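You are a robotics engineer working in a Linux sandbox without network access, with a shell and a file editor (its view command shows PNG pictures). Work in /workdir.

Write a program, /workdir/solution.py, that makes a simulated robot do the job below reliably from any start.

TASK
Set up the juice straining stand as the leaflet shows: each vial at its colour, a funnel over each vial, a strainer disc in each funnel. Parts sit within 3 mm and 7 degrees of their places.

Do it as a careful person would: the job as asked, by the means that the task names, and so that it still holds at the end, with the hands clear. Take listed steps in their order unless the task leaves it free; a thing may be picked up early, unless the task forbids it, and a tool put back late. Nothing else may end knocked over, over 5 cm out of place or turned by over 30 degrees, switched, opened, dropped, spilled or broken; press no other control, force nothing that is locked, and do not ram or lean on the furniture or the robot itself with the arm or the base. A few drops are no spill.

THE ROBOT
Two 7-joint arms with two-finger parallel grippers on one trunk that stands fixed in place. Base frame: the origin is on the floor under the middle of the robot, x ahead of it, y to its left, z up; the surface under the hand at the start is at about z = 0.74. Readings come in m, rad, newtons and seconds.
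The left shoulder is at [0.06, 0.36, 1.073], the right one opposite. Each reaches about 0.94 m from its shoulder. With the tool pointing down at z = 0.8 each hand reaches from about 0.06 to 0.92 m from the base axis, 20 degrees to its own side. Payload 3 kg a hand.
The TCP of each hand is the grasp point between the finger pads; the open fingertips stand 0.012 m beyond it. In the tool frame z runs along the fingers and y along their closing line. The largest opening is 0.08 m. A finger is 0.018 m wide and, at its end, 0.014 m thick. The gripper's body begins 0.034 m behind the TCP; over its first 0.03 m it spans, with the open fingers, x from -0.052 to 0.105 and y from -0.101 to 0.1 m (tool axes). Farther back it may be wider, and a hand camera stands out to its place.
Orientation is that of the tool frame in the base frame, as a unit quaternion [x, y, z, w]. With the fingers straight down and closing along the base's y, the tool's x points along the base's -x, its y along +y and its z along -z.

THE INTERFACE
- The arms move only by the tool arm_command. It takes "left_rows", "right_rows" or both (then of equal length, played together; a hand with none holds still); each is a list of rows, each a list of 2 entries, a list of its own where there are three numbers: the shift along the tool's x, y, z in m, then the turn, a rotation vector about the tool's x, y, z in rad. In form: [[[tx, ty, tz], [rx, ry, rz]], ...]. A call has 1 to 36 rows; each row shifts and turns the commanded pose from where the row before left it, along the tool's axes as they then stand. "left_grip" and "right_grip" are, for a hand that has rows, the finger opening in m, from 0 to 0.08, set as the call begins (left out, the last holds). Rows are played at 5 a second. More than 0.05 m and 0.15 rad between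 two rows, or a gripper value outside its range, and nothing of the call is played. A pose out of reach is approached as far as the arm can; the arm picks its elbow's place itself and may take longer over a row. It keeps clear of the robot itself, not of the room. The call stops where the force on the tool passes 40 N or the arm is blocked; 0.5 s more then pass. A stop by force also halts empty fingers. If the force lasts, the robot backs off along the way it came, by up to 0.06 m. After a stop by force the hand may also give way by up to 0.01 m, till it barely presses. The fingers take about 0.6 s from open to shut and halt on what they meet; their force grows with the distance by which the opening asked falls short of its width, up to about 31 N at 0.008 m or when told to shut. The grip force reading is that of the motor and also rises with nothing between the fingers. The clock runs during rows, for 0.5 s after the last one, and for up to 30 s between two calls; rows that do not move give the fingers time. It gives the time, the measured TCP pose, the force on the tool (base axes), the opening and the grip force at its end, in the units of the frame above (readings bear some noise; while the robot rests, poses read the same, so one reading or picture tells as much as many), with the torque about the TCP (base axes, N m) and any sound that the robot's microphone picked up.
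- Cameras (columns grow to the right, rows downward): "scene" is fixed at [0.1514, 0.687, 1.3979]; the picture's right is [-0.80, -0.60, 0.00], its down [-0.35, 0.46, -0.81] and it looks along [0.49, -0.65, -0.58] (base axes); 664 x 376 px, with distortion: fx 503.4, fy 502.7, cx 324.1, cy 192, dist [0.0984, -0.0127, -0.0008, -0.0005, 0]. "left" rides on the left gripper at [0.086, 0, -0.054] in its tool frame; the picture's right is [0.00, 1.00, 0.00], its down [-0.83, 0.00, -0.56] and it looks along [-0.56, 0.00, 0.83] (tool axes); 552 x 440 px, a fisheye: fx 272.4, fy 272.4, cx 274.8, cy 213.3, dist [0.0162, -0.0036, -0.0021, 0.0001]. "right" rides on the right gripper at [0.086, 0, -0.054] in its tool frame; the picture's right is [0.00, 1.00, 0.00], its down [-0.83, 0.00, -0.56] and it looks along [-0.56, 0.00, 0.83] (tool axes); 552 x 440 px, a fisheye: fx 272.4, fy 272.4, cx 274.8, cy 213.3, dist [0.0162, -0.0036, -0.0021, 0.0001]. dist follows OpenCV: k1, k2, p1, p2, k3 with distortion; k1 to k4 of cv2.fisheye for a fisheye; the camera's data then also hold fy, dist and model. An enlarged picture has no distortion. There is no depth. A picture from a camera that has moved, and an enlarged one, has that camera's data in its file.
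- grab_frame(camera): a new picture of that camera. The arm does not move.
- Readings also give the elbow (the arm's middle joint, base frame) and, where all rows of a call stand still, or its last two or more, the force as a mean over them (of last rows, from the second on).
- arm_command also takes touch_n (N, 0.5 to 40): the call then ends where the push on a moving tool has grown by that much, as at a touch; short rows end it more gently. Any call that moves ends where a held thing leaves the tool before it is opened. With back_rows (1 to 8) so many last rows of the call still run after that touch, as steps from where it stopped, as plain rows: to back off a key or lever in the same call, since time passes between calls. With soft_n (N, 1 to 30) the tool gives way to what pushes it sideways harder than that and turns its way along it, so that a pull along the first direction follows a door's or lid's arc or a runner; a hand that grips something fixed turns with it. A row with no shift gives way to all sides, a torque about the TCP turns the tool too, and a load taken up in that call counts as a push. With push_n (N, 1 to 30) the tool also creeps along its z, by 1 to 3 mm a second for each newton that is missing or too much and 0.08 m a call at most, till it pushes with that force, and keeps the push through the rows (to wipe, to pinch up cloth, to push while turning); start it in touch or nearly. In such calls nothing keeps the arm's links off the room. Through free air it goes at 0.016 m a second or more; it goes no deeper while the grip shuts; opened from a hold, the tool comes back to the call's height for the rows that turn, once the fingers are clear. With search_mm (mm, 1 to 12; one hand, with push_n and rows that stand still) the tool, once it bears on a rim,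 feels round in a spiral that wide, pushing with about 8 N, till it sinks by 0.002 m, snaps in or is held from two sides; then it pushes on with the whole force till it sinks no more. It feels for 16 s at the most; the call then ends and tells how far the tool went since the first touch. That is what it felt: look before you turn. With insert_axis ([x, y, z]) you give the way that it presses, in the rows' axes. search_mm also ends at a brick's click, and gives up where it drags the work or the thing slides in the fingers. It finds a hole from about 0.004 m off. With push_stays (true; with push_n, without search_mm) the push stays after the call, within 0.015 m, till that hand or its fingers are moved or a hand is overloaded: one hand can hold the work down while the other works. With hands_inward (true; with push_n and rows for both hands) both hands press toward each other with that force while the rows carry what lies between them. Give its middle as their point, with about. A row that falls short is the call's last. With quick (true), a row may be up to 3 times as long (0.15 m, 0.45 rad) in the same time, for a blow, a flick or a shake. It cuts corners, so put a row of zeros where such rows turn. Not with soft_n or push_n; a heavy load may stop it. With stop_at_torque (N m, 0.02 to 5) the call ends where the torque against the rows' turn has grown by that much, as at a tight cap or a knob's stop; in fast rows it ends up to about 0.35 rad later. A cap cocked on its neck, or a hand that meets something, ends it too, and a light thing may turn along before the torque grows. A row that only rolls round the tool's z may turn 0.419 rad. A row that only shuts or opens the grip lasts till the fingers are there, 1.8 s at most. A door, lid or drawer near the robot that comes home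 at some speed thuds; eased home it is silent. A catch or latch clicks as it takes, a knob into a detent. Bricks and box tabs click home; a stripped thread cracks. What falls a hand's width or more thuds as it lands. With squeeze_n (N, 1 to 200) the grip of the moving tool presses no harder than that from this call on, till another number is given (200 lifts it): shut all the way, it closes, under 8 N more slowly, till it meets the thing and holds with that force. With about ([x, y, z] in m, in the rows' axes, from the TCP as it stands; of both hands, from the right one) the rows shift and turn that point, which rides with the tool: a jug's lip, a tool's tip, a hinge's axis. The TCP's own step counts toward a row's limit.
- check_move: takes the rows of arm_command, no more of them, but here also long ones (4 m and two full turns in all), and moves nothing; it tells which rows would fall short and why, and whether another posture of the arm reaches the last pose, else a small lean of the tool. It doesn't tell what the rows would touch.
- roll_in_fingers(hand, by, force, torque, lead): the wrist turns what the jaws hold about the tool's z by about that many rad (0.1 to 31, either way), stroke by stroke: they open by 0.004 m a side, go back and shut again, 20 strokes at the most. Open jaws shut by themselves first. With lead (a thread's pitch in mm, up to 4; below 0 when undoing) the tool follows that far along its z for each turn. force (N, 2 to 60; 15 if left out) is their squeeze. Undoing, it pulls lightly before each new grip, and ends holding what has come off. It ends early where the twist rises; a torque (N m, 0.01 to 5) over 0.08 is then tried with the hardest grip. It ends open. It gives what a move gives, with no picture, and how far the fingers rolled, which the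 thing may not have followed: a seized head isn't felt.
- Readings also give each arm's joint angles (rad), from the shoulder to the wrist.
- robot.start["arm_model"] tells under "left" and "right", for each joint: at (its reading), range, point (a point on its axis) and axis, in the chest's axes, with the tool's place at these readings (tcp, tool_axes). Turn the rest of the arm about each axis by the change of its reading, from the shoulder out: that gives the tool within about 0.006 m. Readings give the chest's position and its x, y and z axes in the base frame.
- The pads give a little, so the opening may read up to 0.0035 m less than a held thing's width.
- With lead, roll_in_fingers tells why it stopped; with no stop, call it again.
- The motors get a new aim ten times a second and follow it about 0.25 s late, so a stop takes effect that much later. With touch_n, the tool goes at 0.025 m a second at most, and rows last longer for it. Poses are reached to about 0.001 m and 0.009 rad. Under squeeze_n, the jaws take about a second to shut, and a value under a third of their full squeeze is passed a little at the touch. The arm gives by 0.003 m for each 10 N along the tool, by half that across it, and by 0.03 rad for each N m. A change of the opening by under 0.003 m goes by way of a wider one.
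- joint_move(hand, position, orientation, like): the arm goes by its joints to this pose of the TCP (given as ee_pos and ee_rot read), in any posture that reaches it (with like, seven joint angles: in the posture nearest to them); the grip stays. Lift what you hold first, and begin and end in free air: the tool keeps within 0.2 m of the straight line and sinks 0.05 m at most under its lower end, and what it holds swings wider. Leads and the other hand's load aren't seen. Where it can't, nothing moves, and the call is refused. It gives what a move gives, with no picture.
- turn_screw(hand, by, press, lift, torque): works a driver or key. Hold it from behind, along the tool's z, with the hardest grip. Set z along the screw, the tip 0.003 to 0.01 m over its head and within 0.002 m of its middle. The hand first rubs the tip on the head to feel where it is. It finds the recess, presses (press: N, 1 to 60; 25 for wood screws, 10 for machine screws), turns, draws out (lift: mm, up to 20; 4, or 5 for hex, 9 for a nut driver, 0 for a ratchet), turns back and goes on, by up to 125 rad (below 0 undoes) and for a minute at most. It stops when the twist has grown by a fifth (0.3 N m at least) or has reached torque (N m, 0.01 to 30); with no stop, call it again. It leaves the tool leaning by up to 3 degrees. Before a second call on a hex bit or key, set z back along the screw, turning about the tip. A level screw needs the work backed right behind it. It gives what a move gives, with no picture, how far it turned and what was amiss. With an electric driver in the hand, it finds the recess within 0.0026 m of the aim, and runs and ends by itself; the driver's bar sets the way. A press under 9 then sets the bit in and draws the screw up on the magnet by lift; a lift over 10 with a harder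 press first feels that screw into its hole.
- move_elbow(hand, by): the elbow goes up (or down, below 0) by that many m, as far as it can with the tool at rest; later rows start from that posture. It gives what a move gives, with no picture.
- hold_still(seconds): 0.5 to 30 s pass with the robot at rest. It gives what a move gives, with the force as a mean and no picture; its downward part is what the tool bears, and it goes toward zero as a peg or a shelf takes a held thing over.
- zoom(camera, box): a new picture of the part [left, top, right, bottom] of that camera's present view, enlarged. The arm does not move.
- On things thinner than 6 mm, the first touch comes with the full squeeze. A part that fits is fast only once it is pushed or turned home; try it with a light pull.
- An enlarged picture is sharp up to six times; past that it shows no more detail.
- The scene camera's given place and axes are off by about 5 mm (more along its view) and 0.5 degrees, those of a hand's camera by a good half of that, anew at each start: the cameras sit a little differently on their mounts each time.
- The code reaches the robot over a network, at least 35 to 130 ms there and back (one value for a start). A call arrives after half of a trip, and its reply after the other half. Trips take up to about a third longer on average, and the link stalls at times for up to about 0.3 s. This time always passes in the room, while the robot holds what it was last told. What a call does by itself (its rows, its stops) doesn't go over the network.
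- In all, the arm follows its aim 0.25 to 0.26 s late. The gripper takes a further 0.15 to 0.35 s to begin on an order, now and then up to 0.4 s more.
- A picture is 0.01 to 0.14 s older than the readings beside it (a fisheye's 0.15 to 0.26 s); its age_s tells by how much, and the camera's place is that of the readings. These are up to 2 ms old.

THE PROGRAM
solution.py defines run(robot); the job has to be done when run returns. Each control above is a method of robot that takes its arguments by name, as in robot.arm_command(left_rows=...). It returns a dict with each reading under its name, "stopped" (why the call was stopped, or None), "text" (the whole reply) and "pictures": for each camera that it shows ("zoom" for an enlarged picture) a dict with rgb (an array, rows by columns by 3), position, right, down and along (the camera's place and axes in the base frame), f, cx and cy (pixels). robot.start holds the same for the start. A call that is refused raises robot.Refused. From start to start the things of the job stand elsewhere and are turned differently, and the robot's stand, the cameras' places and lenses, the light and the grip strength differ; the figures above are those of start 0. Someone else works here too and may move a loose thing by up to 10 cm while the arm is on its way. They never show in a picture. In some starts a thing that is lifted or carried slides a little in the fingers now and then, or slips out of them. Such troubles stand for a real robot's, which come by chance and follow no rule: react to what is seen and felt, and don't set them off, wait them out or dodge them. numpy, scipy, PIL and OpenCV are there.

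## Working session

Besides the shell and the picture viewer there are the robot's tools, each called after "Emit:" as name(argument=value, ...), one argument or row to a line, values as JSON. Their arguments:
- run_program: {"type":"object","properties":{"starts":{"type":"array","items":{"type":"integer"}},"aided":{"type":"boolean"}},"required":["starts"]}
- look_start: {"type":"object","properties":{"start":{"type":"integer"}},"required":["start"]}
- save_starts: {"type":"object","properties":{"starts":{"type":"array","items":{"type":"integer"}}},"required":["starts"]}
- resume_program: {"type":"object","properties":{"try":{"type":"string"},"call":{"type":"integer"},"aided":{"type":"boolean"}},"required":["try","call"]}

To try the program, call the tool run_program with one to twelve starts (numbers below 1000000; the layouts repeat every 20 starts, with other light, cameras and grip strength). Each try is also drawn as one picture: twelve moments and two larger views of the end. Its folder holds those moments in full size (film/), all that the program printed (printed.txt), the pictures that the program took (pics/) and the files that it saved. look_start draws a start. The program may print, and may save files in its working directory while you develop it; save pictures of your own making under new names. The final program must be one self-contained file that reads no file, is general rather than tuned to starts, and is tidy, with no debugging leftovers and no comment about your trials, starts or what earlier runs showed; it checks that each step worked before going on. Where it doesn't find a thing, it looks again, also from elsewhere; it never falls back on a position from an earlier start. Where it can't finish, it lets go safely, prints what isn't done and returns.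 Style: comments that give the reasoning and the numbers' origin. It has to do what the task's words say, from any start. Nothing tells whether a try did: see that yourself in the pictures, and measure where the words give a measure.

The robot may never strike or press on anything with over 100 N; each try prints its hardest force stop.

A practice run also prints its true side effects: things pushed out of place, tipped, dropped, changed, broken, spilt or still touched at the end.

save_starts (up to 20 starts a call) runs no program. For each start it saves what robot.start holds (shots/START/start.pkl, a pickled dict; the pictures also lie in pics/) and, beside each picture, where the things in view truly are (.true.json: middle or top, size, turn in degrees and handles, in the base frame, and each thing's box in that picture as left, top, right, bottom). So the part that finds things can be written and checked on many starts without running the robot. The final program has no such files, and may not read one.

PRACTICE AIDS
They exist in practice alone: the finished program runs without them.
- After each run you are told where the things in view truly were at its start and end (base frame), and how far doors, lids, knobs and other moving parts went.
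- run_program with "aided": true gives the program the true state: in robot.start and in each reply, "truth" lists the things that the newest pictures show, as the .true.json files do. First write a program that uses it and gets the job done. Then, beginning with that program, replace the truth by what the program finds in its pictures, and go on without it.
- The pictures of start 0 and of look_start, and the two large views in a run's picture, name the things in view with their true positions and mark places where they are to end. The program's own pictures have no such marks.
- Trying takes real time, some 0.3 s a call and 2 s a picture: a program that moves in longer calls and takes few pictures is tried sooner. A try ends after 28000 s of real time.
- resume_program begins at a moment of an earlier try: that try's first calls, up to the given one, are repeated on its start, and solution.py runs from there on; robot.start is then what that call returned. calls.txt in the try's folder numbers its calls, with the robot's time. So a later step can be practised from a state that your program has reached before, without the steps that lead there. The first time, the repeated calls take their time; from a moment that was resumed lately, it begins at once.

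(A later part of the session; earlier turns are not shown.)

```bash
cd /workdir; cat src/b_*.py
```

```text
# ---------------------------------------------------------------------------------------------
# Pictures

# The hand camera's nominal pose in the tool frame, from the robot's description.
CAMERA = pose(turn([0, -0.5974, 0]) @ turn(np.pi / 2 * UP), (0.0862, 0, -0.0545))


class Mount:
    """How a hand camera truly sits, as a small shift and turn of the pose that is reported."""

    def __init__(self):
        self.error = np.eye(4)


class View:
    """One fisheye picture from a hand camera."""

    def __init__(self, picture, mount, opening):
        self.mount, self.rgb = mount, picture['rgb'].astype(np.float32)
        self.focus, self.bend = picture['f'], picture['dist']
        self.centre = np.array([picture['cx'], picture['cy']]) - 0.5  # given from a pixel's corner
        axes = np.column_stack([picture[name] for name in ('right', 'down', 'along')])
        self.reported = pose(Rotation.from_matrix(axes).as_matrix(), picture['position'])
        self.tool = self.reported @ np.linalg.inv(CAMERA)
        self.hand = Thing(hand_solid(opening, whole=False), self.tool)
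        self.smooth = cv2.GaussianBlur(self.rgb, (0, 0), 0.8)
        # Outside the lens's circle the picture is black; its border is no edge of a thing.
        black = cv2.morphologyEx((self.rgb.max(2) < 4).astype(np.uint8), cv2.MORPH_OPEN,
                                 np.ones((7, 7)))
        self.usable = cv2.erode(1 - black, np.ones((11, 11)), borderValue=0) > 0
        self.fine, self.coarse = self.edge_fields()

    @property
    def camera(self):
        return self.reported @ self.mount.error

    @property
    def eye(self):
        return self.camera[:3, 3]

    def edge_fields(self):
        """Per pixel a complex number: size = edge strength (0 to 1), angle = twice its normal's.

        Logarithms make it independent of the light. The strength is taken against the
        picture's median, which is its grain, or against 1 % contrast a pixel if that is more.
        In the second field each edge is thinned to its crest and spread again by 2 px, so a
        rough guess finds it and a broad highlight counts no more than a faint outline.
        """
        dy, dx = np.gradient(cv2.GaussianBlur(np.log(self.rgb + 12), (0, 0), 1), axis=(0, 1))
        field = ((dx + 1j * dy) ** 2).sum(2).astype(np.complex64)
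        size = np.abs(field)
        field /= size + max(9 * np.median(size[self.usable]), 3 * 0.01 ** 2)
        rows, columns = np.indices(size.shape, np.float32)
        normal, crest = np.exp(0.5j * np.angle(field)), self.usable.copy()
        for side in (normal, -normal):
            crest &= size >= cv2.remap(size, columns + side.real, rows + side.imag, cv2.INTER_LINEAR)
        spread = gaussian_filter(field * crest, 2) * 2 * np.sqrt(2 * np.pi, dtype=np.float32)
        return field, spread / np.maximum(np.abs(spread), 1)

    def project(self, points):
        local = into(self.camera, points)
        off_axis = np.hypot(local[..., 0], local[..., 1]) + 1e-12
        angle = np.arctan2(off_axis, local[..., 2])
        square, (k1, k2, k3, k4) = np.minimum(angle ** 2, 2), self.bend
        radius = angle * (1 + square * (k1 + square * (k2 + square * (k3 + square * k4))))
        return self.centre + local[..., :2] * (self.focus * radius / off_axis)[..., None]

    def trace(self, points, tangents):
        """Pixels of outline points, and the outline's unit normals there as complex numbers."""
        pixels = self.project(points)
        along = unit(self.project(points + 1e-4 * tangents) - pixels)
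        return pixels, 1j * (along[..., 0] + 1j * along[..., 1])

    def at(self, image, pixels):
        """The image's values at the nearest pixels; those outside get the border's."""
        index = np.rint(pixels).astype(int)
        return image[np.clip(index[..., 1], 0, image.shape[0] - 1),
                     np.clip(index[..., 0], 0, image.shape[1] - 1)]

    def sees(self, points, others=(), grow=0.001):
        seen = self.at(self.usable, self.project(points))
        for other in [self.hand, *others]:
            seen &= ~other.hides(points, self.eye, grow)
        return seen

    def free_mask(self, things):
        """The pixels that show neither the hand nor one of these things (every 4th is tested)."""
        rows, columns = self.usable.shape
        offset = (np.mgrid[2:rows:4, 2:columns:4][::-1].T - self.centre) / self.focus
        radius = np.linalg.norm(offset, axis=-1, keepdims=True)
        angle = radius / (1 + self.bend[0] * radius ** 2)
        rays = np.concatenate([np.sin(angle) * unit(offset), np.cos(angle)], -1)
        far = apply(self.camera, 1.5 * rays.reshape(-1, 3))
        free = self.sees(far, things, 0.002).reshape(rays.shape[:2]).T.astype(np.uint8)
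        return cv2.resize(free, (columns, rows), interpolation=cv2.INTER_NEAREST) > 0

    def unexplained(self, things):
        """The pixels whose edges are none of these things'. Plain plates explain only their own."""
        plates = [thing for thing in things if thing.shape in (BASE, BAR, RACK)]
        rest = [thing for thing in things if thing not in plates]
        rest += [Thing(LABELS, plate.at) for plate in plates if plate.shape is BASE]
        mask = self.free_mask(rest).astype(np.uint8)
        for plate in plates:
            points, tangents, _ = self.visible_outline(plate, plates)
            strokes = self.project(points[:, None] + tangents[:, None] * [[-0.008], [0.008]])
            cv2.polylines(mask, list(np.rint(strokes).astype(np.int32)), False, 0, 7)
        return (mask > 0) & self.usable

    def sharpness(self, points):
        """The weight of this view: things beyond 0.3 m are small in it, and so are vague."""
        return np.minimum(1, 0.3 / np.linalg.norm(points - self.eye, axis=-1)) ** 2

    def edges(self, pixels, normals, reach):
        """Signed distance from each pixel to the best edge along its normal, and its quality."""
        steps = np.arange(-reach - 1, reach + 1.1, 0.5)
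        spots = (pixels[:, 0] + 1j * pixels[:, 1])[:, None] + steps * normals[:, None]
        profile = sum(cv2.remap(self.smooth, (spots + side).real.astype(np.float32),
                                (spots + side).imag.astype(np.float32), cv2.INTER_CUBIC)
                      for side in (-1j * normals[:, None], 0, 1j * normals[:, None]))
        slope = np.linalg.norm(profile[:, 2:] - profile[:, :-2], axis=2)
        before, here, after = slope[:, :-2], slope[:, 1:-1], slope[:, 2:]
        steps, spots = steps[2:-2], spots[:, 2:-2]
        field = self.at(self.fine, np.stack([spots.real, spots.imag], -1))
        quality = np.maximum((field * np.conj(normals[:, None]) ** 2).real, 0)
        quality *= (here >= before) & (here > after)
        best = (quality * np.exp(-(steps / reach) ** 2)).argmax(1)
        pick = np.arange(len(pixels)), best
        a, b, c = before[pick], here[pick], after[pick]
        between = 0.25 * (a - c) / np.minimum(a - 2 * b + c, -1e-6)  # the parabola's vertex
        return steps[best] + np.clip(between, -0.25, 0.25), quality[pick]

    def support(self, points, tangents):
        """For each outline point, the quality of an edge that runs within about 1.3 px of it."""
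        miss, quality = self.edges(*self.trace(points, tangents), 2)
        return quality * np.exp(-(miss / 1.3) ** 4)

    def in_front(self, thing, others):
        """Those of the others that are near the line of sight to the thing."""
        def ball(one):
            offset = apply(one.at, one.shape.ball) - self.eye
            ratio = one.shape.ball_radius / np.linalg.norm(offset)
            return unit(offset), np.arcsin(ratio) if ratio < 1 else np.pi

        direction, spread = ball(thing)
        return [other for other, (way, angle) in zip(others, map(ball, others))
                if other is not thing and way @ direction > np.cos(min(spread + angle, np.pi))]

    def visible_outline(self, thing, others):
        points, tangents = thing.outline(self.eye)
        seen = self.sees(points, self.in_front(thing, others), 0.0)
        return points[seen], tangents[seen], seen.mean()


# ---------------------------------------------------------------------------------------------
# Fitting outlines to edges

def freedom(shift, angle, axes=np.eye(3)):
    """How far a thing may plausibly be from its guess, along and about axes (as information)."""
    both = np.kron(np.eye(2), axes)
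    return both @ np.diag(1 / np.r_[shift, angle] ** 2) @ both.T


STANDING = freedom((0.02, 0.02, 2e-5), (1e-4, 1e-4, 0.2))  # upright on a known level
SETTLED = freedom((0.003, 0.003, 2e-5), (1e-4, 1e-4, 0.02))  # the same, but seen before
RESTING = freedom((0.01, 0.01, 2e-5), (0.02, 0.02, 0.2))  # lying as it was seen to lie
LOOSE = freedom((0.02, 0.02, 0.004), (0.3, 0.3, 0.3))
MOUNT_PLAY = freedom((0.002,) * 3, (0.005,) * 3)  # as the robot's description gives it


def fit(thing, play, views, others=(), reaches=(7, 5, 3, 2, 2), mount=None):
    """Moves the thing, and the camera on its mount if one is given, till its outline meets edges.

    Gauss-Newton on the distances in pixels, once for each reach of the search for edges.
    """
    prior, moved = block_diag(play, MOUNT_PLAY), np.zeros(12)
    for reach in reaches:
        slopes, misses, weights = [np.zeros((0, 12))], [np.zeros(0)], [np.zeros(0)]
        for view in views:
            points, tangents, _ = view.visible_outline(thing, others)
            if len(points) < 4:
                continue
            pixels, normals = view.trace(points, tangents)
            miss, quality = view.edges(pixels, normals, reach)
            moves = (view.project(points[:, None] + 1e-5 * np.eye(3)) - pixels[:, None]) / 1e-5
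            gain = moves[..., 0] * normals.real[:, None] + moves[..., 1] * normals.imag[:, None]
            axes = view.camera[:3, :3] * (view.mount is mount)
            slopes.append(np.c_[gain, np.cross(points - thing.middle, gain),
                                -gain @ axes, -np.cross(points - view.eye, gain) @ axes])
            misses.append(miss)
            weights.append(quality ** 2)
        slope, miss, weight = np.vstack(slopes), np.concatenate(misses), np.concatenate(weights)
        step = np.zeros(12)
        for spread in (reach / 2, reach / 3, reach / 4, reach / 4):  # wrong edges fade out
            weighted = slope.T * (weight / (1 + ((miss - slope @ step) / spread) ** 2))
            step = np.linalg.solve(weighted @ slope + prior, weighted @ miss - prior @ moved)
        moved += step
        thing.put(turn(step[3:6]) @ thing.at[:3, :3], thing.middle + step[:3])
        if mount:
            mount.error = mount.error @ pose(turn(step[9:]), step[6:9])


def match(thing, views, others=()):
    """How well the outline lies on edges (0 to 1), and the largest share of it that one view sees."""
    total, count, share = 0.0, 1e-9, 0.0
    for view in views:
        points, tangents, seen = view.visible_outline(thing, others)
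        if len(points) < 4:
            continue
        weight = view.sharpness(thing.middle)
        total += weight * view.support(points, tangents).sum()
        count += weight * len(points)
        share = max(share, seen)
    return total / count, share


def best_views(thing, views, others=(), count=5):
    """The views that show most of the thing, and from nearest."""
    worth = [view.visible_outline(thing, others)[2] / np.linalg.norm(thing.middle - view.eye)
             for view in views]
    return [views[i] for i in np.argsort(worth)[::-1][:count] if worth[i] > 0]


def tint(points, views, others):
    """The middling colour at these points as a complex number: angle = hue, size = saturation."""
    colours = np.vstack([view.at(view.smooth, view.project(points[view.sees(points, others, 0.0)]))
                         for view in views])
    if not len(colours):
        return 0j
    shares = colours / (colours.sum(1, keepdims=True) + 1)
    tints = shares @ np.exp(2j * np.pi / 3 * np.arange(3))
    return complex(np.median(tints.real), np.median(tints.imag))


# ---------------------------------------------------------------------------------------------
# Searching

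def plane_grid(low, high, z, step):
    x, y = np.meshgrid(np.arange(low[0], high[0], step), np.arange(low[1], high[1], step),
                       indexing='ij')
    return np.stack([x, y, np.full_like(x, z)], -1)


def directions(shape, leans):
    """Axes at these leans (degrees), so dense that the part's ends lie 6 mm apart."""
    axes = []
    for lean in np.radians(leans):
        count = max(1, round(np.pi * shape.height * np.sin(lean) / 0.006))
        headings = turn(np.arange(count)[:, None] * 2 * np.pi / count * UP)
        axes.append(headings @ turn([0, lean, 0]) @ UP)
    return np.vstack(axes)


class Search:
    """Guesses where things are from the edges that no known thing explains, and tests the guesses."""

    CUBE = 0.03  # within a cube this size an outline looks the same and only shifts in the picture

    def __init__(self, views, known):
        self.views, self.known = views, known
        self.masks = {view: view.unexplained(known) for view in views}

    def plates(self, shape, z, low, high, yaws):
        """Guesses for a level plate at height z within the box, by correlating edge fields."""
        step, half = 0.0025, 76  # the template spans +-0.19 m, the base's half diagonal
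        grid = plane_grid(np.array(low) - half * step, np.array(high) + half * step, z, step)
        field, cover = 0, 0.3  # starting above 0 plays down what is seen only from far off
        for view, mask in self.masks.items():
            pixels = view.project(grid)
            weight, edge = view.at(mask, pixels) * view.sharpness(grid), view.at(view.coarse, pixels)
            # A gradient in the picture becomes one in the plane by the chain rule.
            normal = np.sqrt(edge)
            along_x, along_y = (slope[..., 0] * normal.real + slope[..., 1] * normal.imag
                                for slope in np.gradient(pixels, axis=(0, 1)))
            field = field + weight * np.abs(edge) * np.exp(2j * np.arctan2(along_y, along_x))
            cover = cover + weight
        field = gaussian_filter(field / cover, 0.8)
        field, peaks = np.dstack([field.real, field.imag]).astype(np.float32), []
        for yaw in np.radians(yaws):
            rotation = turn(yaw * UP)
            cells = np.rint(shape.face[:, :3] @ rotation.T / step).astype(int) + half
            angle = 2 * (np.arctan2(shape.face[:, 4], shape.face[:, 3]) + yaw + np.pi / 2)
            template = np.zeros((2 * half + 1, 2 * half + 1, 2), np.float32)
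            template[cells[:, 0], cells[:, 1]] = np.c_[np.cos(angle), np.sin(angle)]
            _, score, _, (j, i) = cv2.minMaxLoc(cv2.matchTemplate(field, template, cv2.TM_CCORR))
            peaks.append((score, pose(rotation, grid[i + half, j + half])))
        return [Thing(shape, at) for _, at in sorted(peaks, key=lambda peak: -peak[0])[:4]]

    def leaflets(self, low, high):
        """Tries the leaflet's outline all over the box, turned by up to 28 degrees from the robot."""
        places = plane_grid(low, high, TABLE + 0.003, 0.01).reshape(-1, 3)
        views = best_views(Thing(LEAFLET, pose(LEAFLET_LEAN, places.mean(0))), self.views, self.known)
        fields = [gaussian_filter(view.coarse * self.masks[view], 3) for view in views]  # 1 cm steps
        rows, peaks = LEAFLET.face[::3], []
        for yaw in np.radians(np.arange(-28, 29, 4)):
            rotation = turn(yaw * UP) @ LEAFLET_LEAN
            points, score = places[:, None] + rows[:, :3] @ rotation.T, 0
            for view, field in zip(views, fields):
                pixels, normals = view.trace(points, rows[:, 3:] @ rotation.T)
                score = score + (view.at(field, pixels) * np.conj(normals) ** 2).real.sum(1)
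            peaks += [(score[i], pose(rotation, places[i])) for i in np.argsort(-score)[:3]]
        return [Thing(LEAFLET, at) for _, at in sorted(peaks, key=lambda peak: -peak[0])[:6]]

    def busy(self, centres):
        """Those of the cubes that show edges, busiest first, each with its four best views."""
        probes = self.CUBE * np.random.default_rng(0).uniform(-0.8, 0.8, (200, 3)) * (1, 1, 0.5)
        seen, busy, weights = [], [], []
        for view, mask in self.masks.items():
            pixels = view.project(centres[:, None] + probes)
            free = view.at(mask, pixels)
            edges = view.at(view.coarse, pixels) * free
            seen.append(free.mean(1))
            # Edges that all run one way, like the table's, cancel in the second term.
            busy.append(np.abs(edges).mean(1) - 0.7 * np.abs(edges.mean(1)))
            weights.append(view.sharpness(centres))
        ranked = []
        for centre, share, edgy, weight in zip(centres, *map(np.transpose, (seen, busy, weights))):
            best = [i for i in np.argsort(-weight * share)[:4] if share[i] > 0.2]
            interest = edgy[best].sum() / (share[best].sum() + 0.5)
            if interest > 0.06:  # bare table stays under this
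                ranked.append((interest, centre, [self.views[i] for i in best]))
        return [entry[1:] for entry in sorted(ranked, key=lambda entry: -entry[0])]

    def scores(self, shape, middles, axes, cells, views):
        """How well the outline lies on edges, for each pose (rows) moved to each cell (columns)."""
        total, cover = 0, 30.0  # so that a few outline points cannot score well alone
        for view in views:
            mask, weight = self.masks[view], view.sharpness(middles[0])
            pixels, normals = view.trace(*shape.sketch(middles, axes, view.eye))
            pixels = np.clip(np.rint(pixels), 0, np.array(mask.shape[::-1]) - 1).astype(int)
            shifts = view.project(middles[0] + cells) - view.project(middles[0])
            # The edges are spread by 2 px, so shifts that close together share a look-up.
            stride = np.array([1, mask.shape[1]])
            shifts, cell = np.unique(2 * np.rint(shifts / 2).astype(int) @ stride,
                                     return_inverse=True)
            spots = (pixels @ stride)[:, None] + shifts[:, None]
            free = mask.take(spots, mode='clip')
            edges = view.coarse.take(spots, mode='clip') * free
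            along = edges @ np.conj(normals[..., None]).astype(np.complex64) ** 2
            total += weight * along[:, cell, 0].real
            cover += weight * free.sum(2)[:, cell]
        return total / cover

    def rounds(self, shape, cubes, count, leans=None):
        """So many guesses for a round part in these cubes, without near twins.

        With leans the part rests on the table; without, it may lie any way and at any height.
        """
        steps = np.arange(-self.CUBE / 2, self.CUBE / 2, 0.0025)
        cells = np.array(list(product(steps, steps, [0] if leans else steps[1::2])))
        axes = directions(shape, leans or np.linspace(0, 180, round(shape.height / 0.0038) + 1))
        upward = np.c_[np.hypot(axes[:, 0], axes[:, 1]), np.zeros(len(axes)), axes[:, 2]]
        heights = TABLE - ((shape.cloud - shape.middle) @ upward.T).min(0)
        peaks = []
        for (centre, views), first in product(cubes, range(0, len(axes), 100)):
            some = axes[first:first + 100]
            middles = np.tile(centre, (len(some), 1))
            if leans:
                middles[:, 2] = heights[first:first + 100]
            scores = self.scores(shape, middles, some, cells, views)
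            peaks += zip(scores.max(1), middles + cells[scores.argmax(1)], some)
        kept = []
        for score, middle, axis in sorted(peaks, key=lambda peak: -peak[0])[:100 * count]:
            if score < 0.1 or len(kept) == count:
                break
            near = [(np.linalg.norm(middle - other.middle), axis @ other.axis) for other in kept]
            if (not any(apart < 0.007 and cosine > 0.92 for apart, cosine in near)
                    and sum(apart < 0.03 for apart, _ in near) < 8):  # one spot must not take all
                guess = Thing(shape).put(turn(turn_between(UP, axis)), middle)
                if guess.can_rest(self.known, 0.008):
                    kept.append(guess)
        return kept

    def rate(self, thing, views):
        """Like match, but on unexplained edges alone, and less if under 60 % of it is in sight."""
        total = count = whole = 1e-9
        for view in views:
            points, tangents, share = view.visible_outline(thing, self.known)
            if len(points) >= 4:
                free = view.at(self.masks[view], view.project(points))
                weight = view.sharpness(thing.middle)
                total += weight * view.support(points, tangents) @ free
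                count += weight * free.sum()
                whole += weight * len(points) / share
        return total / max(count, 0.6 * whole, 1) * thing.can_rest(self.known, 0.004)

    def refine(self, guess, play):
        views = best_views(guess, self.views, self.known)
        fit(guess, play, views[:3], self.known, (6, 5, 4, 3))
        if self.rate(guess, views) > 0.25:
            fit(guess, play, views, self.known, (3, 2, 2))
        return self.rate(guess, views)

    def polish(self, thing, score):
        """Fits it again from guesses strewn some 4 mm round it, and keeps the best with its match.

        One fit alone may lock on to a highlight or a shadow that runs beside the true edge.
        """
        chance = np.random.default_rng(0)
        arms = np.linalg.norm(np.cross((thing.shape.cloud - thing.shape.middle)[:, None], np.eye(3)),
                              axis=2).max(0)
        for _ in range(12):
            guess = Thing(thing.shape).put(thing.at[:3, :3] @ turn(chance.normal(0, 0.005 / arms)),
                                           thing.middle + chance.normal(0, 0.004, 3))
            if (better := self.refine(guess, LOOSE)) > score:
                score, thing.at = better, guess.at
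        return score

    def best(self, guesses, play, count=1):
        """Up to so many of the guesses, refined and from different spots, with their matches."""
        kept = []
        for guess, score in sorted(((guess, self.refine(guess, play)) for guess in guesses),
                                   key=lambda pair: -pair[1]):
            if len(kept) < count and score > 0.2 and all(
                    np.linalg.norm(guess.middle - other.middle) > 0.025 for other, _ in kept):
                kept.append((guess, self.polish(guess, score) if play is LOOSE else score))
        return sorted(kept, key=lambda pair: -pair[1])
```

```bash
cd /workdir; cat src/c_*.py src/d_*.py
```

```text
# ---------------------------------------------------------------------------------------------
# Arms

class Trouble(Exception):
    """A step did not go as planned. The job takes stock and tries again."""


STILL = [[0.0, 0.0, 0.0], [0.0, 0.0, 0.0]]
OPEN = 0.08


def glide(start, end, step=0.025, long_way=False):
    """Poses a row apart on the straight line to end, with the closing line kept level.

    The turn is a swing about the vertical, either way round, and a tilt in the tool's frame.
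    """
    swing = np.angle(complex(*end[:2, 1]) / complex(*start[:2, 1]))
    if long_way:
        swing -= np.copysign(2 * np.pi, swing)
    tilt = Rotation.from_matrix(start[:3, :3].T @ turn(-swing * UP) @ end[:3, :3]).as_rotvec()
    shift = end[:3, 3] - start[:3, 3]
    count = int(max(np.linalg.norm(shift) / step, (abs(swing) + np.linalg.norm(tilt)) / 0.14)) + 1
    return [pose(turn(share * swing * UP) @ start[:3, :3] @ turn(share * tilt),
                 start[:3, 3] + share * shift) for share in np.arange(1, count + 1) / count]


def rows_along(start, path):
    steps = [np.linalg.inv(a) @ b for a, b in zip([start, *path], path)]
    return [[step[:3, 3].tolist(), Rotation.from_matrix(step[:3, :3]).as_rotvec().tolist()]
            for step in steps]


class Arm:
    """One arm with its hand and camera. Every move is counted from the pose that it last read."""

    LIMB_RADIUS = 0.075

    def __init__(self, robot, name):
        self.robot, self.name = robot, name
        self.side = 1 if name == 'left' else -1
        model, chest = robot.start['arm_model'][name], np.array(robot.start['chest position'])
        self.home, self.limits = np.array(model['at']), np.array(model['range']).T
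        self.axes, self.points = unit(np.array(model['axis'])), model['point'] + chest
        self.home_tool = pose(np.transpose(model['tool_axes']), model['tcp'] + chest)
        self.mount = Mount()
        self.read(robot.start)

    def rest(self, wall):
        """A pose high up and to its own side, so that the other arm can pass under it."""
        return pose(DOWNWARD, (0.50, max(0.42 * self.side, wall + 0.16), 1.20))

    def read(self, reply):
        self.tool = pose(Rotation.from_quat(reply[f'{self.name}_ee_rot']).as_matrix(),
                         reply[f'{self.name}_ee_pos'])
        self.joints = np.array(reply[f'{self.name}_joint angles'])
        self.width = reply[f'{self.name}_gripper_width']

    def is_at(self, target, shift, angle):
        return distance(self.tool, target) < shift and angle_between(self.tool, target) < angle

    def chain(self, joints):
        """The tool's pose, and each joint's point and axis, at these joint angles."""
        frame, points, axes = np.eye(4), [], []
        rotations = turn(self.axes * (joints - self.home)[:, None])
        for rotation, point, axis in zip(rotations, self.points, self.axes):
            frame = frame @ pose(rotation, point - rotation @ point)
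            points.append(apply(frame, point))
            axes.append(frame[:3, :3] @ axis)
        return frame @ self.home_tool, np.array(points), np.array(axes)

    def foresee(self, joints, path):
        """The joint angles at the path's end and the middles of the limbs along it, or None.

        Like the robot, it moves the joints as little as it can. It keeps 0.06 rad off the stops.
        """
        limbs = []
        for target in path:
            for _ in range(8):
                tool, points, axes = self.chain(joints)
                twist = Rotation.from_matrix(target[:3, :3] @ tool[:3, :3].T).as_rotvec()
                error = np.r_[target[:3, 3] - tool[:3, 3], 0.2 * twist]
                if np.linalg.norm(error) < 5e-4:
                    break
                gain = np.vstack([np.cross(axes, tool[:3, 3] - points).T, 0.2 * axes.T])
                joints = joints + gain.T @ np.linalg.solve(gain @ gain.T + 1e-4 * np.eye(6), error)
            else:
                return None
            if np.any(joints < self.limits[0] + 0.06) or np.any(joints > self.limits[1] - 0.06):
                return None
            limbs += [*np.linspace(points[3], points[4], 5), apply(tool, -0.21 * UP)]
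        return joints, np.array(limbs)

    def stretch(self, tool):
        """About how far the wrist would be from the shoulder. It is 0.207 m behind the TCP and
        0.088 m to the side, which it turns to the shoulder."""
        x, y, z = into(tool, self.points[0])
        return np.hypot(np.hypot(x, y) - 0.088, z + 0.207)

    def can_follow(self, path):
        """Asks the robot, which also knows its own body, about at most 36 poses of the path."""
        chosen = np.unique(np.linspace(0, len(path) - 1, 36).round().astype(int))
        rows = rows_along(self.tool, [path[i] for i in chosen])
        try:
            reply = self.robot.check_move(**{f'{self.name}_rows': rows})
        except self.robot.Refused:
            return False
        return 'short' not in reply['text']

    def command(self, rows, grip=None, **options):
        """Plays the rows and returns the reply of the last call, which may be a stopped one."""
        if grip is not None:
            options[f'{self.name}_grip'] = float(grip)
        for first in range(0, len(rows), 36):
            reply = self.robot.arm_command(**{f'{self.name}_rows': rows[first:first + 36]},
                                           **options)
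            self.read(reply)
            if reply['stopped']:
                break
        return reply

    def follow(self, path, grip=None):
        """Goes along the path through free air. Two still rows let the lagging arm catch up."""
        reply = self.command(rows_along(self.tool, path) + [STILL] * 2, grip)
        if reply['stopped'] or not self.is_at(path[-1], 0.012, 0.06):
            raise Trouble(f"the {self.name} hand did not arrive: {reply['stopped']}")

    def settle(self, target):
        """Friction leaves the tool about 1 mm off; a few more nudges bring it within 0.3 mm."""
        for _ in range(3):
            if self.is_at(target, 0.0003, 0.01):
                break
            self.follow(glide(self.tool, target))

    def feel(self, target, step, force):
        """Goes toward the target in rows of this length till the push grows by so many newtons."""
        return self.command(rows_along(self.tool, glide(self.tool, target, step)) + [STILL],
                            touch_n=force)

    def grip(self, opening):
        self.command([STILL], opening)

    def better_posture(self):
        """The usual joint angles for this pose if the elbow has wandered 5 cm from them, or None."""
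        for long_way in (False, True):
            foreseen = self.foresee(self.home, glide(self.home_tool, self.tool, 0.05, long_way))
            if foreseen and abs(foreseen[0][6] - self.joints[6]) < 2:  # wound the same way
                elbow, usual = (self.chain(joints)[1][3] for joints in (self.joints, foreseen[0]))
                return foreseen[0] if np.linalg.norm(elbow - usual) > 0.05 else None
        return None

    def take_posture(self, joints):
        orientation = Rotation.from_matrix(self.tool[:3, :3]).as_quat()
        self.read(self.robot.joint_move(hand=self.name, position=self.tool[:3, 3].tolist(),
                                        orientation=orientation.tolist(), like=joints.tolist()))

    def look(self):
        picture = self.robot.grab_frame(camera=self.name)['pictures'][self.name]
        return View(picture, self.mount, self.width)


# ---------------------------------------------------------------------------------------------
# What is where

STEPS = (VIAL, PILLAR, BAR, FUNNEL, DISC)  # the leaflet's order
NEEDED = {BAR: 1, VIAL: 5, DISC: 5, FUNNEL: 5, PILLAR: 2}  # searched for in this order
# An outline on its own thing matches by 0.5 to 0.9, on another thing mostly by under 0.4.
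SURE = 0.58  # enough without a closer look
FOUND = 0.46
THERE = 0.36  # enough where the thing is expected, and in a single view


class Seat:
    """A place for a part: its frame, in that of the thing that bears it.

    depth: how far above this place the part first meets what bears it, if it is off centre.
    """

    def __init__(self, shape, bearer, position, depth, hue=None):
        self.shape, self.bearer, self.depth, self.hue = shape, bearer, depth, hue
        self.local = pose(position=position)

    @property
    def at(self):
        return self.bearer.at @ self.local

    def holds(self, part):
        """Within 3 mm and 5 degrees. A part in a hole cannot be that far off; one on its rim is."""
        return (part.shape is self.shape and part.lean < np.radians(5)
                and distance(part.at, self.at) < 0.003)


class Bench:
    """The things on the table as last seen."""

    def __init__(self):
        self.base = self.rack = self.leaflet = None
        self.parts = []
        self.label_hues = []

    @property
    def things(self):
        return [thing for thing in (self.base, self.rack, self.leaflet) if thing] + self.parts

    @property
    def area(self):
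        """The box of table top round the base in which loose parts can stand."""
        return self.base.middle[:2] + (-0.2, -0.58), self.base.middle[:2] + (0.38, 0.6)

    @property
    def wall(self):
        """The y of the wall to the right. It stands some 0.05 m beyond the end of the table."""
        return self.area[0][1] - 0.055

    def of(self, shape):
        return [part for part in self.parts if part.shape is shape]

    def lacking(self):
        return [shape for shape, count in NEEDED.items() if len(self.of(shape)) < count]

    def seats(self, shape):
        """The leaflet's places for this shape, from left to right, as far as their bearers stand."""
        if shape is VIAL:
            return [Seat(VIAL, self.base, (0, y, -HOLE_DEPTH), HOLE_DEPTH, hue)
                    for y, hue in zip(VIAL_HOLES, self.label_hues)]
        if shape is PILLAR:
            return [Seat(PILLAR, self.base, (0, y, -HOLE_DEPTH), HOLE_DEPTH) for y in PILLAR_HOLES]
        if shape is BAR:
            top = SHOULDER - HOLE_DEPTH + BAR.thickness
            return [Seat(BAR, self.base, (0, 0, top), PILLAR.height - SHOULDER)]
        if shape is FUNNEL:
            seats = [Seat(FUNNEL, bar, (0, y, -CUP), CUP)
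                     for bar in self.placed(BAR) for y in VIAL_HOLES]
        else:
            seats = [Seat(DISC, funnel, CUP_FLOOR * UP, FUNNEL.height - CUP_FLOOR)
                     for funnel in self.placed(FUNNEL)]
        return sorted(seats, key=lambda seat: -seat.at[1, 3])

    def rack_seats(self):
        return [Seat(FUNNEL, self.rack, hole - CUP * UP, CUP) for hole in RACK_HOLES if self.rack]

    def spare_seats(self, part):
        """The nearest free places where the part can wait upright, out of the stand's way."""
        if part.shape is FUNNEL:  # on the table it would stand on its thin stem
            return self.free(self.rack_seats())
        level = -BASE.thickness + (BAR.thickness if part.shape is BAR else 0)
        # 0.14 m beside the row of holes, the hand's body (0.101 m) clears what stands in them.
        spots = product((-0.14, 0.14), np.arange(-0.16, 0.17, 0.02) if part.shape is BAR
                        else np.arange(-0.45, 0.46, 0.03))
        seats = [Seat(part.shape, self.base, (x, y, level), 0) for x, y in spots]
        others = [thing for thing in self.things if thing is not part]
        seats = [seat for seat in seats if min(
            other.distance(apply(seat.at, part.shape.cloud)).min() for other in others) > 0.01]
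        seats.sort(key=lambda seat: distance(seat.at, part.at))
        return [seat for side in (-1, 1)
                for seat in [seat for seat in seats if seat.local[0, 3] * side > 0][:4]]

    def as_built_up_to(self, part):
        """A copy that holds the part, and in their places all parts of the earlier steps."""
        bench = copy(self)
        bench.parts = [part]
        for shape in STEPS[:STEPS.index(part.shape)]:
            for seat in bench.seats(shape):
                bench.parts.append(Thing(shape, seat.at))
                bench.parts[-1].bearer = seat.bearer
        return bench

    def suits(self, part, seat):
        """A vial belongs at the label that is nearest to it in hue; other parts are all alike."""
        if seat.hue is None:
            return True
        return seat.hue == max(self.label_hues, key=lambda hue: np.cos(hue - part.hue))

    def placed(self, shape):
        return [part for part in self.of(shape) if part.bearer]

    def loose(self, shape):
        return [part for part in self.of(shape) if not part.bearer]

    def free(self, seats):
        return [seat for seat in seats
                if all(distance(part.at, seat.at) > 0.012 for part in self.of(seat.shape))]

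    def note_seat(self, part):
        """Records whether the part is in a place of the leaflet that is right for it."""
        part.bearer = next((seat.bearer for seat in self.seats(part.shape)
                            if seat.holds(part) and self.suits(part, seat)), None)

    def shift(self, thing, at):
        """Records a new pose for the thing; what it bears goes with it."""
        change = at @ np.linalg.inv(thing.at)
        thing.at = at
        for part in self.parts:
            if part.bearer is thing:
                self.shift(part, change @ part.at)

    def forget(self, part):
        for other in [other for other in self.parts if other.bearer is part]:
            self.forget(other)
        if part in self.parts:
            self.parts.remove(part)

    def refit(self, thing, views, held=(), least=THERE):
        """Measures the thing anew. Returns whether it is there, or None if the views cannot tell."""
        others = [other for other in self.things if other is not thing] + list(held)
        trial = Thing(thing.shape, thing.at)
        views = best_views(trial, views, others)
        fit(trial, SETTLED if thing.lean < 0.05 else RESTING, views, others)
        score, share = match(trial, views, others)
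        if share < 0.15:
            return None
        if score > least:
            self.shift(thing, trial.at)
            return True
        return False if share > 0.4 else None

    def review(self, views, reach):
        """Checks the loose parts within reach of a camera. Forgets and returns those that are gone."""
        gone = []
        for part in self.parts:
            near = [view for view in views if np.linalg.norm(part.middle - view.eye) < reach
                    and view.visible_outline(part, self.things)[2] > 0.6]
            if near and not part.bearer and self.refit(part, near) is False:
                gone.append(part)
        for part in gone:
            self.forget(part)
        return gone

    def read_labels(self, views):
        chosen = best_views(self.base, views)
        patch = plane_grid((LABEL_X - 0.006, -0.015), (LABEL_X + 0.007, 0.016), 0, 0.003)
        self.label_hues = [
            np.angle(tint(apply(self.base.at, patch.reshape(-1, 3) + (0, y, 0)), chosen, []))
            for y in VIAL_HOLES]

    def admit(self, part, views):
        """Takes in a part that has been found, if one is lacking and it is no known part."""
        if part.shape in self.lacking() and all(
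                np.linalg.norm(part.middle - other.middle) > 0.018 for other in self.parts):
            if part.shape is VIAL:
                flank = apply(part.at, np.linspace(0.016, 0.05, 12)[:, None] * UP)
                part.hue = np.angle(tint(flank, best_views(part, views, self.things), self.things))
            self.parts.append(part)
            self.note_seat(part)

    def find_fixtures(self, views):
        """Searches for the base, the rack and the leaflet, unless they are where they were."""
        low, high = self.area
        if self.refit(self.base, views) is False:
            search = Search(views, [])
            guesses = search.plates(BASE, TABLE + BASE.thickness, low, high, np.arange(-44, 45, 2))
            for base, score in search.best(guesses, STANDING):
                if score > FOUND:
                    self.shift(self.base, base.at)
        if not self.rack:  # it is screwed to the table
            search = Search(views, [self.base])
            guesses = search.plates(RACK, TABLE + RACK_TOP, low, high, np.arange(-40, 41, 4))
            self.rack = next((rack for rack, score in search.best(guesses, STANDING)
                              if score > 0.32), None)  # funnels may hide all its holes
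        if not self.leaflet or self.refit(self.leaflet, views) is False:
            search, middle = Search(views, [self.base]), self.base.middle[:2]
            guesses = search.leaflets(middle + (0.05, -0.3), middle + (0.36, 0.3))
            self.leaflet = next((leaflet for leaflet, score in search.best(guesses, STANDING)
                                 if score > FOUND), self.leaflet)

    def find_upright(self, views):
        """Takes in the lacking parts that plainly stand in a seat or on the table."""
        for shape in self.lacking():
            for seat in self.free(self.seats(shape) + (self.rack_seats() if shape is FUNNEL else [])):
                part = Thing(shape, seat.at)
                if self.refit(part, views, least=FOUND):
                    self.admit(part, views)
            if shape in self.lacking():
                search = Search(views, self.things)
                guesses = self.guesses(search, shape, 4 * NEEDED[shape] + 4, (0,))
                for part, score in search.best(guesses, STANDING, NEEDED[shape]):
                    if score > SURE:
                        self.admit(part, views)

    def guesses(self, search, shape, count, leans=None):
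        """Guesses for a part on the table at these leans or, with none, on or against a thing."""
        low, high = self.area
        if shape is BAR:
            return [guess for rise in ([0] if leans else np.arange(0.012, 0.11, 0.012))
                    for guess in search.plates(BAR, TABLE + BAR.thickness + rise, low, high,
                                               np.arange(-90, 90, 2))]
        layers = TABLE + Search.CUBE * np.arange(0.5, 1 if leans else 6)
        centres = np.vstack([plane_grid(low, high, z, Search.CUBE).reshape(-1, 3) for z in layers])
        if leans:
            return search.rounds(shape, search.busy(centres)[:250], count, leans)
        gaps = np.min([thing.distance(centres) for thing in self.things if thing.shape is not LEAFLET], 0)
        return search.rounds(shape, search.busy(centres[gaps < 0.04])[:100], count)
```

```bash
cd /workdir; cat src/e_*.py; cat src/dev_on.py; cat build.sh
```

```text
# ---------------------------------------------------------------------------------------------
# Planning

FINGER_GAP = 0.006  # between each open finger and the part: twice the arm's and the camera's error
TIGHT, ROOMY = 0.003, 0.012  # the least distance to other things at a grip, and on the way
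LYING = np.radians(12)  # a part that leans less is straightened by the closing pads
SLANTS = (0, 10, -10, 20, -20, 30, -30, 45, -45, 60, -60, 75, -75, 90, -90)


class Room:
    """Tells how far a hand, an arm or a carried part stays from all the rest."""

    def __init__(self, bench, things):
        self.bench, self.things = bench, things
        self.plates = [thing for thing in things if isinstance(thing.shape, Plate)]
        self.cloud = np.vstack([thing.cloud for thing in things])
        self.wall = bench.wall

    def gap(self, solid, at, floor=TABLE + 0.001):
        """The distance to the nearest thing, or ROOMY if that is more; 0 if under the floor."""
        corners = apply(at, solid.corners)
        if corners[:, 2].min() < floor:
            return 0.0
        low, high = corners.min(0) - ROOMY, corners.max(0) + ROOMY
        near = self.cloud[((self.cloud > low) & (self.cloud < high)).all(1)]
        gap = min(ROOMY, corners[:, 1].min() - self.wall - 0.008)
        if len(near):
            gap = min(gap, solid.distance(into(at, near)).min(),
                      *(plate.distance(corners).min() for plate in self.plates))
        return gap

    def cost(self, hand, tool):
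        """Small for a roomy pose with the fingers straight down; endless if it is too tight."""
        gap = self.gap(hand, tool)
        tilt = np.degrees(np.arccos(np.clip(-tool[2, 2], -1, 1)))
        return 3 * ((ROOMY - gap) / (ROOMY - TIGHT)) ** 2 + (tilt / 45) ** 2 if gap > TIGHT else np.inf

    def admits(self, arm, joints, path):
        """The joint angles at the end of the path if the arm can follow it freely, else None."""
        foreseen = arm.foresee(joints, path)
        if foreseen:
            joints, limbs = foreseen
            gap = min(limbs[:, 1].min() - self.wall, limbs[:, 2].min() - TABLE,
                      *(thing.distance(limbs).min() for thing in self.things))
            if gap > arm.LIMB_RADIUS:
                return joints
        return None

    def route(self, arm, joints, start, end, hand, load=None, floor=TABLE + ROOMY):
        """A path that rises, crosses as low as is roomy and sinks, with the joints at its end.

        load: a carried part's shape and its pose in the tool frame.
        """
        solids = [(hand, np.eye(4))] + ([load] if load else [])
        for long_way in (False, True):
            for rise in (0, 0.015, 0.03, 0.045, 0.06, 0.08, 0.11, 0.15, 0.2):
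                height = max(start[2, 3], end[2, 3]) + rise
                a, b = (shifted(tool, (height - tool[2, 3]) * UP) for tool in (start, end))
                across = [a] + glide(a, b, long_way=long_way)
                if all(self.gap(solid, tool @ local, floor) >= ROOMY
                       for tool in across for solid, local in solids):
                    # A repeated pose is a still row, which keeps the arm from cutting the corner.
                    up, down = glide(start, a), [b] + glide(b, end)
                    path = up + across + down
                    if all(self.gap(hand, tool) > TIGHT for tool in up + down):
                        arrived = self.admits(arm, joints, path)
                        if arrived is not None:
                            return path, arrived
                    break
        return None


def spins(shape, at):
    """The poses in which the shape looks the same as at this one."""
    step = 15 if isinstance(shape, Round) else 180
    return [at @ pose(turn(angle * UP)) for angle in np.radians(np.arange(0, 360, step))]


def swing_between(a, b):
    """The angle between the closing lines of a tool pose and of one or many others."""
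    return abs(np.angle((b[..., 0, 1] + 1j * b[..., 1, 1]) / complex(*a[:2, 1])))


class Hold:
    """A way to hold a part: the tool's pose in the part's frame, and the part's width there."""

    def __init__(self, part, local, width):
        self.part, self.local, self.width = part, local, width
        self.opening = min(OPEN, width + 2 * FINGER_GAP)

    def deliveries(self, room, seat):
        """The tool poses with the part in this seat that are not too tight, with their costs."""
        hand = hand_solid(self.opening)
        tools = [at @ self.local for at in spins(self.part.shape, seat.at)]
        return [(cost, tool) for tool in tools if np.isfinite(cost := room.cost(hand, tool))]

    def carry(self, room, arm, joints, start, seat, deliveries):
        """The path from start to a pose above the seat, by the best delivery that works, or None."""
        hand, load = hand_solid(self.width), (self.part.shape, np.linalg.inv(self.local))
        ranked = sorted((cost + 0.2 * swing_between(start, tool) + strain(arm, tool), i)
                        for i, (cost, tool) in enumerate(deliveries))
        for cost, i in ranked[:8]:
            place = deliveries[i][1]
            hover = shifted(place, (seat.depth + ROOMY + 0.004) * UP)
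            routed = np.isfinite(cost) and room.route(arm, joints, start, hover, hand, load)
            if routed and room.admits(arm, routed[1], glide(hover, place)) is not None:
                return routed[0]
        return None


def strain(arm, tool):
    """A cost for working with the arm nearly straight (0.72 m) or nearly folded (0.21 m)."""
    stretch = arm.stretch(tool)
    if not 0.225 < stretch < 0.716:
        return np.inf
    return (max(0, stretch - 0.64, 0.29 - stretch) / 0.05) ** 2


def holds_of(part):
    """Yields a least cost, a hold and the tool poses that take the part with it."""
    shape, lying = part.shape, part.lean > LYING
    frames = spins(shape, part.at)
    if lying and isinstance(shape, Round):  # only a level closing line gets a finger to each side
        heading = np.arctan2(part.axis[1], part.axis[0])
        level = turn(heading * UP) @ turn([0, part.lean, 0])
        frames = [pose(level @ turn(angle * UP), part.at[:3, 3]) for angle in (0, np.pi)]
    for (rank, (spot, width)), slant in product(enumerate(shape.grips), SLANTS):
        rotation = tool_turn(0 if isinstance(shape, Round) else 90, slant)
        local = pose(rotation, spot - PAD_MIDDLE * rotation[:, 2])
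        tips = np.array([(x, y, 0.012) for x in (-0.009, 0.009) for y in (-0.04, 0.04)])
        for group in [[frame] for frame in frames] if len(frames) == 2 else [frames]:
            # Near the table the pads go as far above their place as keeps the fingertips off it.
            lift = max(0, TABLE + 0.0015 - apply(group[0] @ local, tips)[:, 2].min())
            picks = [shifted(frame @ local, lift * UP) for frame in group]
            if lift < 0.0085:
                hold = Hold(part, np.linalg.inv(group[0]) @ picks[0], width)
                yield 0.25 * rank + lift / 0.004, (slant / 45) ** 2, hold, picks


class Plan:
    """How one arm takes one part to one seat."""

    LOOK = 0.05  # above the pick, the camera has the part and its neighbours in clear view

    def __init__(self, arm, hold, pick, seat, deliveries):
        self.arm, self.hold, self.pick, self.seat = arm, hold, pick, seat
        self.deliveries = deliveries
        self.approach = self.path = self.draw = self.gap = None

    def works(self, room):
        """Works out the paths and tells whether they are all free."""
        arm, part, hand = self.arm, self.hold.part, hand_solid(self.hold.opening)
        above = shifted(self.pick, self.LOOK * UP)
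        down = glide(above, self.pick, 0.01)
        self.gap = min(room.gap(hand, tool) for tool in down)
        if self.gap <= TIGHT:
            return False
        whole = Room(room.bench, room.things + [part])
        routed = whole.route(arm, arm.joints, arm.tool, above, hand)
        self.draw = self.way_out(room)
        if not routed or self.draw is None:
            return False
        drawn = shifted(self.pick, self.draw)
        down += glide(self.pick, drawn)
        joints = room.admits(arm, routed[1], down)
        carry = joints is not None and self.hold.carry(room, arm, joints, drawn, self.seat,
                                                       self.deliveries)
        if carry:
            self.approach, self.path = routed[0], routed[0] + down + carry
        return bool(carry)

    def way_out(self, room):
        """How a lying part has to be drawn out from under or between things before it can rise."""
        part, hand = self.hold.part, hand_solid(self.hold.width)
        if part.lean < LYING:
            return np.zeros(3)
        near = [thing for thing in room.things if thing.distance(part.cloud).min() < 0.06]

        def gaps(offsets):
            points = np.vstack([part.cloud + offset for offset in offsets])
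            return np.array([thing.distance(points).min() for thing in near])

        allowed = np.minimum(gaps([0]), 0.001) - 0.0005  # it may touch what it leans on already
        for length, veer, rise in product((0, 0.006, 0.012, 0.024, 0.036), (0, 45, -45, 90, -90),
                                          (0.002, 0.008)):
            draw = length * turn(np.radians(veer) * UP) @ unit(part.axis * [1, 1, 0]) + rise * UP
            if (np.all(gaps(np.linspace(0, 1, 7)[:, None] * draw) > allowed)
                    and np.all(gaps(draw + np.arange(0, 0.05, 0.004)[:, None] * UP) > 0.002)
                    and room.gap(hand, shifted(self.pick, draw)) > TIGHT):
                return draw
        return None


def plans(bench, arms, tasks, tries=120):
    """Yields workable plans for any of the tasks, which are pairs of part and seat, best first."""
    rooms = {part: Room(bench, [thing for thing in bench.things if thing is not part])
             for part, _ in tasks}
    holds = sorted(((cost + least, cost, hold, picks, seat) for part, seat in tasks
                    for cost, least, hold, picks in holds_of(part)), key=lambda entry: entry[0])
    waiting, known = [], {}
    for i, (_, cost, hold, picks, seat) in enumerate(holds):
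        room, hand = rooms[hold.part], hand_solid(hold.opening)
        picks = [(extra, pick) for pick in picks if np.isfinite(extra := room.cost(hand, pick))]
        key = seat, hold.local.round(4).tobytes()
        if picks and key not in known:
            known[key] = hold.deliveries(room, seat)
        if picks and known[key]:
            tools = np.array([tool for _, tool in known[key]])
            for arm in arms:
                there = np.array([extra + strain(arm, tool) for extra, tool in known[key]])
                for extra, pick in picks:
                    travel = 0.1 * swing_between(pick, arm.tool) + 0.8 * distance(arm.tool, pick)
                    total = (cost + extra + strain(arm, pick) + travel
                             + min(there + 0.2 * swing_between(pick, tools)))
                    if np.isfinite(total):
                        waiting.append((total, Plan(arm, hold, pick, seat, known[key])))
        # A plan is tried once no hold that is still to come can give a better one.
        bound = holds[i + 1][0] if i + 1 < len(holds) else np.inf
        waiting.sort(key=lambda entry: -entry[0])
        while waiting and waiting[-1][0] <= bound and tries:
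            plan_cost, plan = waiting.pop()
            plan.cost = plan_cost
            tries -= 1
            if plan.works(rooms[plan.hold.part]):
                plan.tries = tries
                yield plan
        if not tries:
            return


import pickle as _pk, time as _time
np.set_printoptions(precision=4, suppress=True, linewidth=220)
_LOG = []; _T = [0]; _PIC = [0]; _run = run; _read = Arm.read; _init = View.__init__
def _r(self, reply): _read(self, reply); _T[0] = reply['time_s']; self.reply = reply
Arm.read = _r
def _i(self, picture, mount, opening):
    _init(self, picture, mount, opening); self.n = len(_LOG)
    _LOG.append(dict(pic={k: v for k, v in picture.items()}, opening=opening, mount=mount, t=_T[0], things=[(t.shape.name, t.at.copy(), t.hue, t.bearer is not None) for t in _JOB[0].bench.things] if _JOB else [], held=[(_JOB[0].hold.part.shape.name, _JOB[0].hold.local.copy())] if _JOB and _JOB[0].hold else []))
View.__init__ = _i
_JOB = []; _jinit = Job.__init__
def _j(self, robot): _jinit(self, robot); _JOB.append(self)
Job.__init__ = _j
def _yt(T): return f'{np.degrees(np.arctan2(-T[0,1],T[1,1])):.0f}/{np.degrees(np.arctan2(T[2,0],-T[2,2])):.0f}'
def _mm(v): return '(' + ' '.join(f'{x*1e3:.1f}' for x in v) + ')'
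def _save():
    _pk.dump([dict(e, mount=e['mount'].error) for e in _LOG], open('log.pkl', 'wb'))
def DBG(kind, *a):
    p = lambda *x: print(f'{_T[0]:6.1f}', kind, *x, flush=True)
    if kind == 'refit':
        thing, trial, score, share, views = a
        p(thing.shape.name, thing.middle.round(3), _mm(trial.middle - thing.middle), f'sc {score:.2f} sh {share:.2f}', [v.n for v in views], 'placed' if thing.bearer else '', f'd {min([np.linalg.norm(v.eye-thing.middle) for v in views],default=0):.2f}')
    elif kind in ('survey', 'stock'):
        job, views = a; b = job.bench
        p('views', [v.n for v in views], 'base', b.base.middle, 'lack', [s.name for s in b.lacking()], 'rack', b.rack is not None, 'leaflet', b.leaflet is not None)
        for t in b.parts: print('      ', t.shape.name, t.middle, f'lean {np.degrees(t.lean):.0f} sc {getattr(t,"score",0):.2f}', 'placed' if t.bearer else '')
        _save()
    elif kind in ('plan', 'refused'):
        plan = a[-1]; part = plan.hold.part
        p(part.shape.name, part.middle.round(3), f'lean {np.degrees(part.lean):.0f}', plan.arm.name, f'cost {plan.cost:.1f} gap {plan.gap*1e3:.0f} {_yt(plan.pick)}>{_yt(plan.path[-1])} to', plan.seat.at[:3, 3].round(3), 'draw', _mm(plan.draw), 'q', plan.arm.joints.round(2))
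    elif kind in ('at pick', 'above', 'felt', 'searched'):
        arm, target = a[:2]
        p(_mm(arm.tool[:3, 3] - target[:3, 3]), f'{angle_between(arm.tool,target)*1e3:.0f} mrad F', arm.reply[arm.name + '_wrist_force'], 'w', arm.width, (a[2]['stopped'] or '')[:230 if kind == 'searched' else 40] if len(a) > 2 else '')
    elif kind == 'held':
        job, view, best, score, tried = a
        d = np.linalg.inv(view.tool) @ best.at @ job.hold.local
        p(best.shape.name, f'view {view.n} sc {score:.2f} of {len(tried)} slip', _mm(d[:3, 3]), np.degrees(Rotation.from_matrix(d[:3, :3]).as_rotvec()).round(1), 'w', job.arm.width)
    elif kind == 'placed':
        job, part, seat, view = a
        p(part.shape.name, _mm(part.at[:3, 3] - seat.at[:3, 3]), f'view {view.n}', 'base', job.bench.base.middle)
    elif kind == 'trouble':
        p(a[1]); _save(); _TR.append(1)
        if len(_TR) > 7: raise SystemExit
    elif kind == 'end':
        p(); _save()
_TR = []
#!/bin/bash
cd /workdir; cat src/[a-f]_*.py "$@" > solution.py
```

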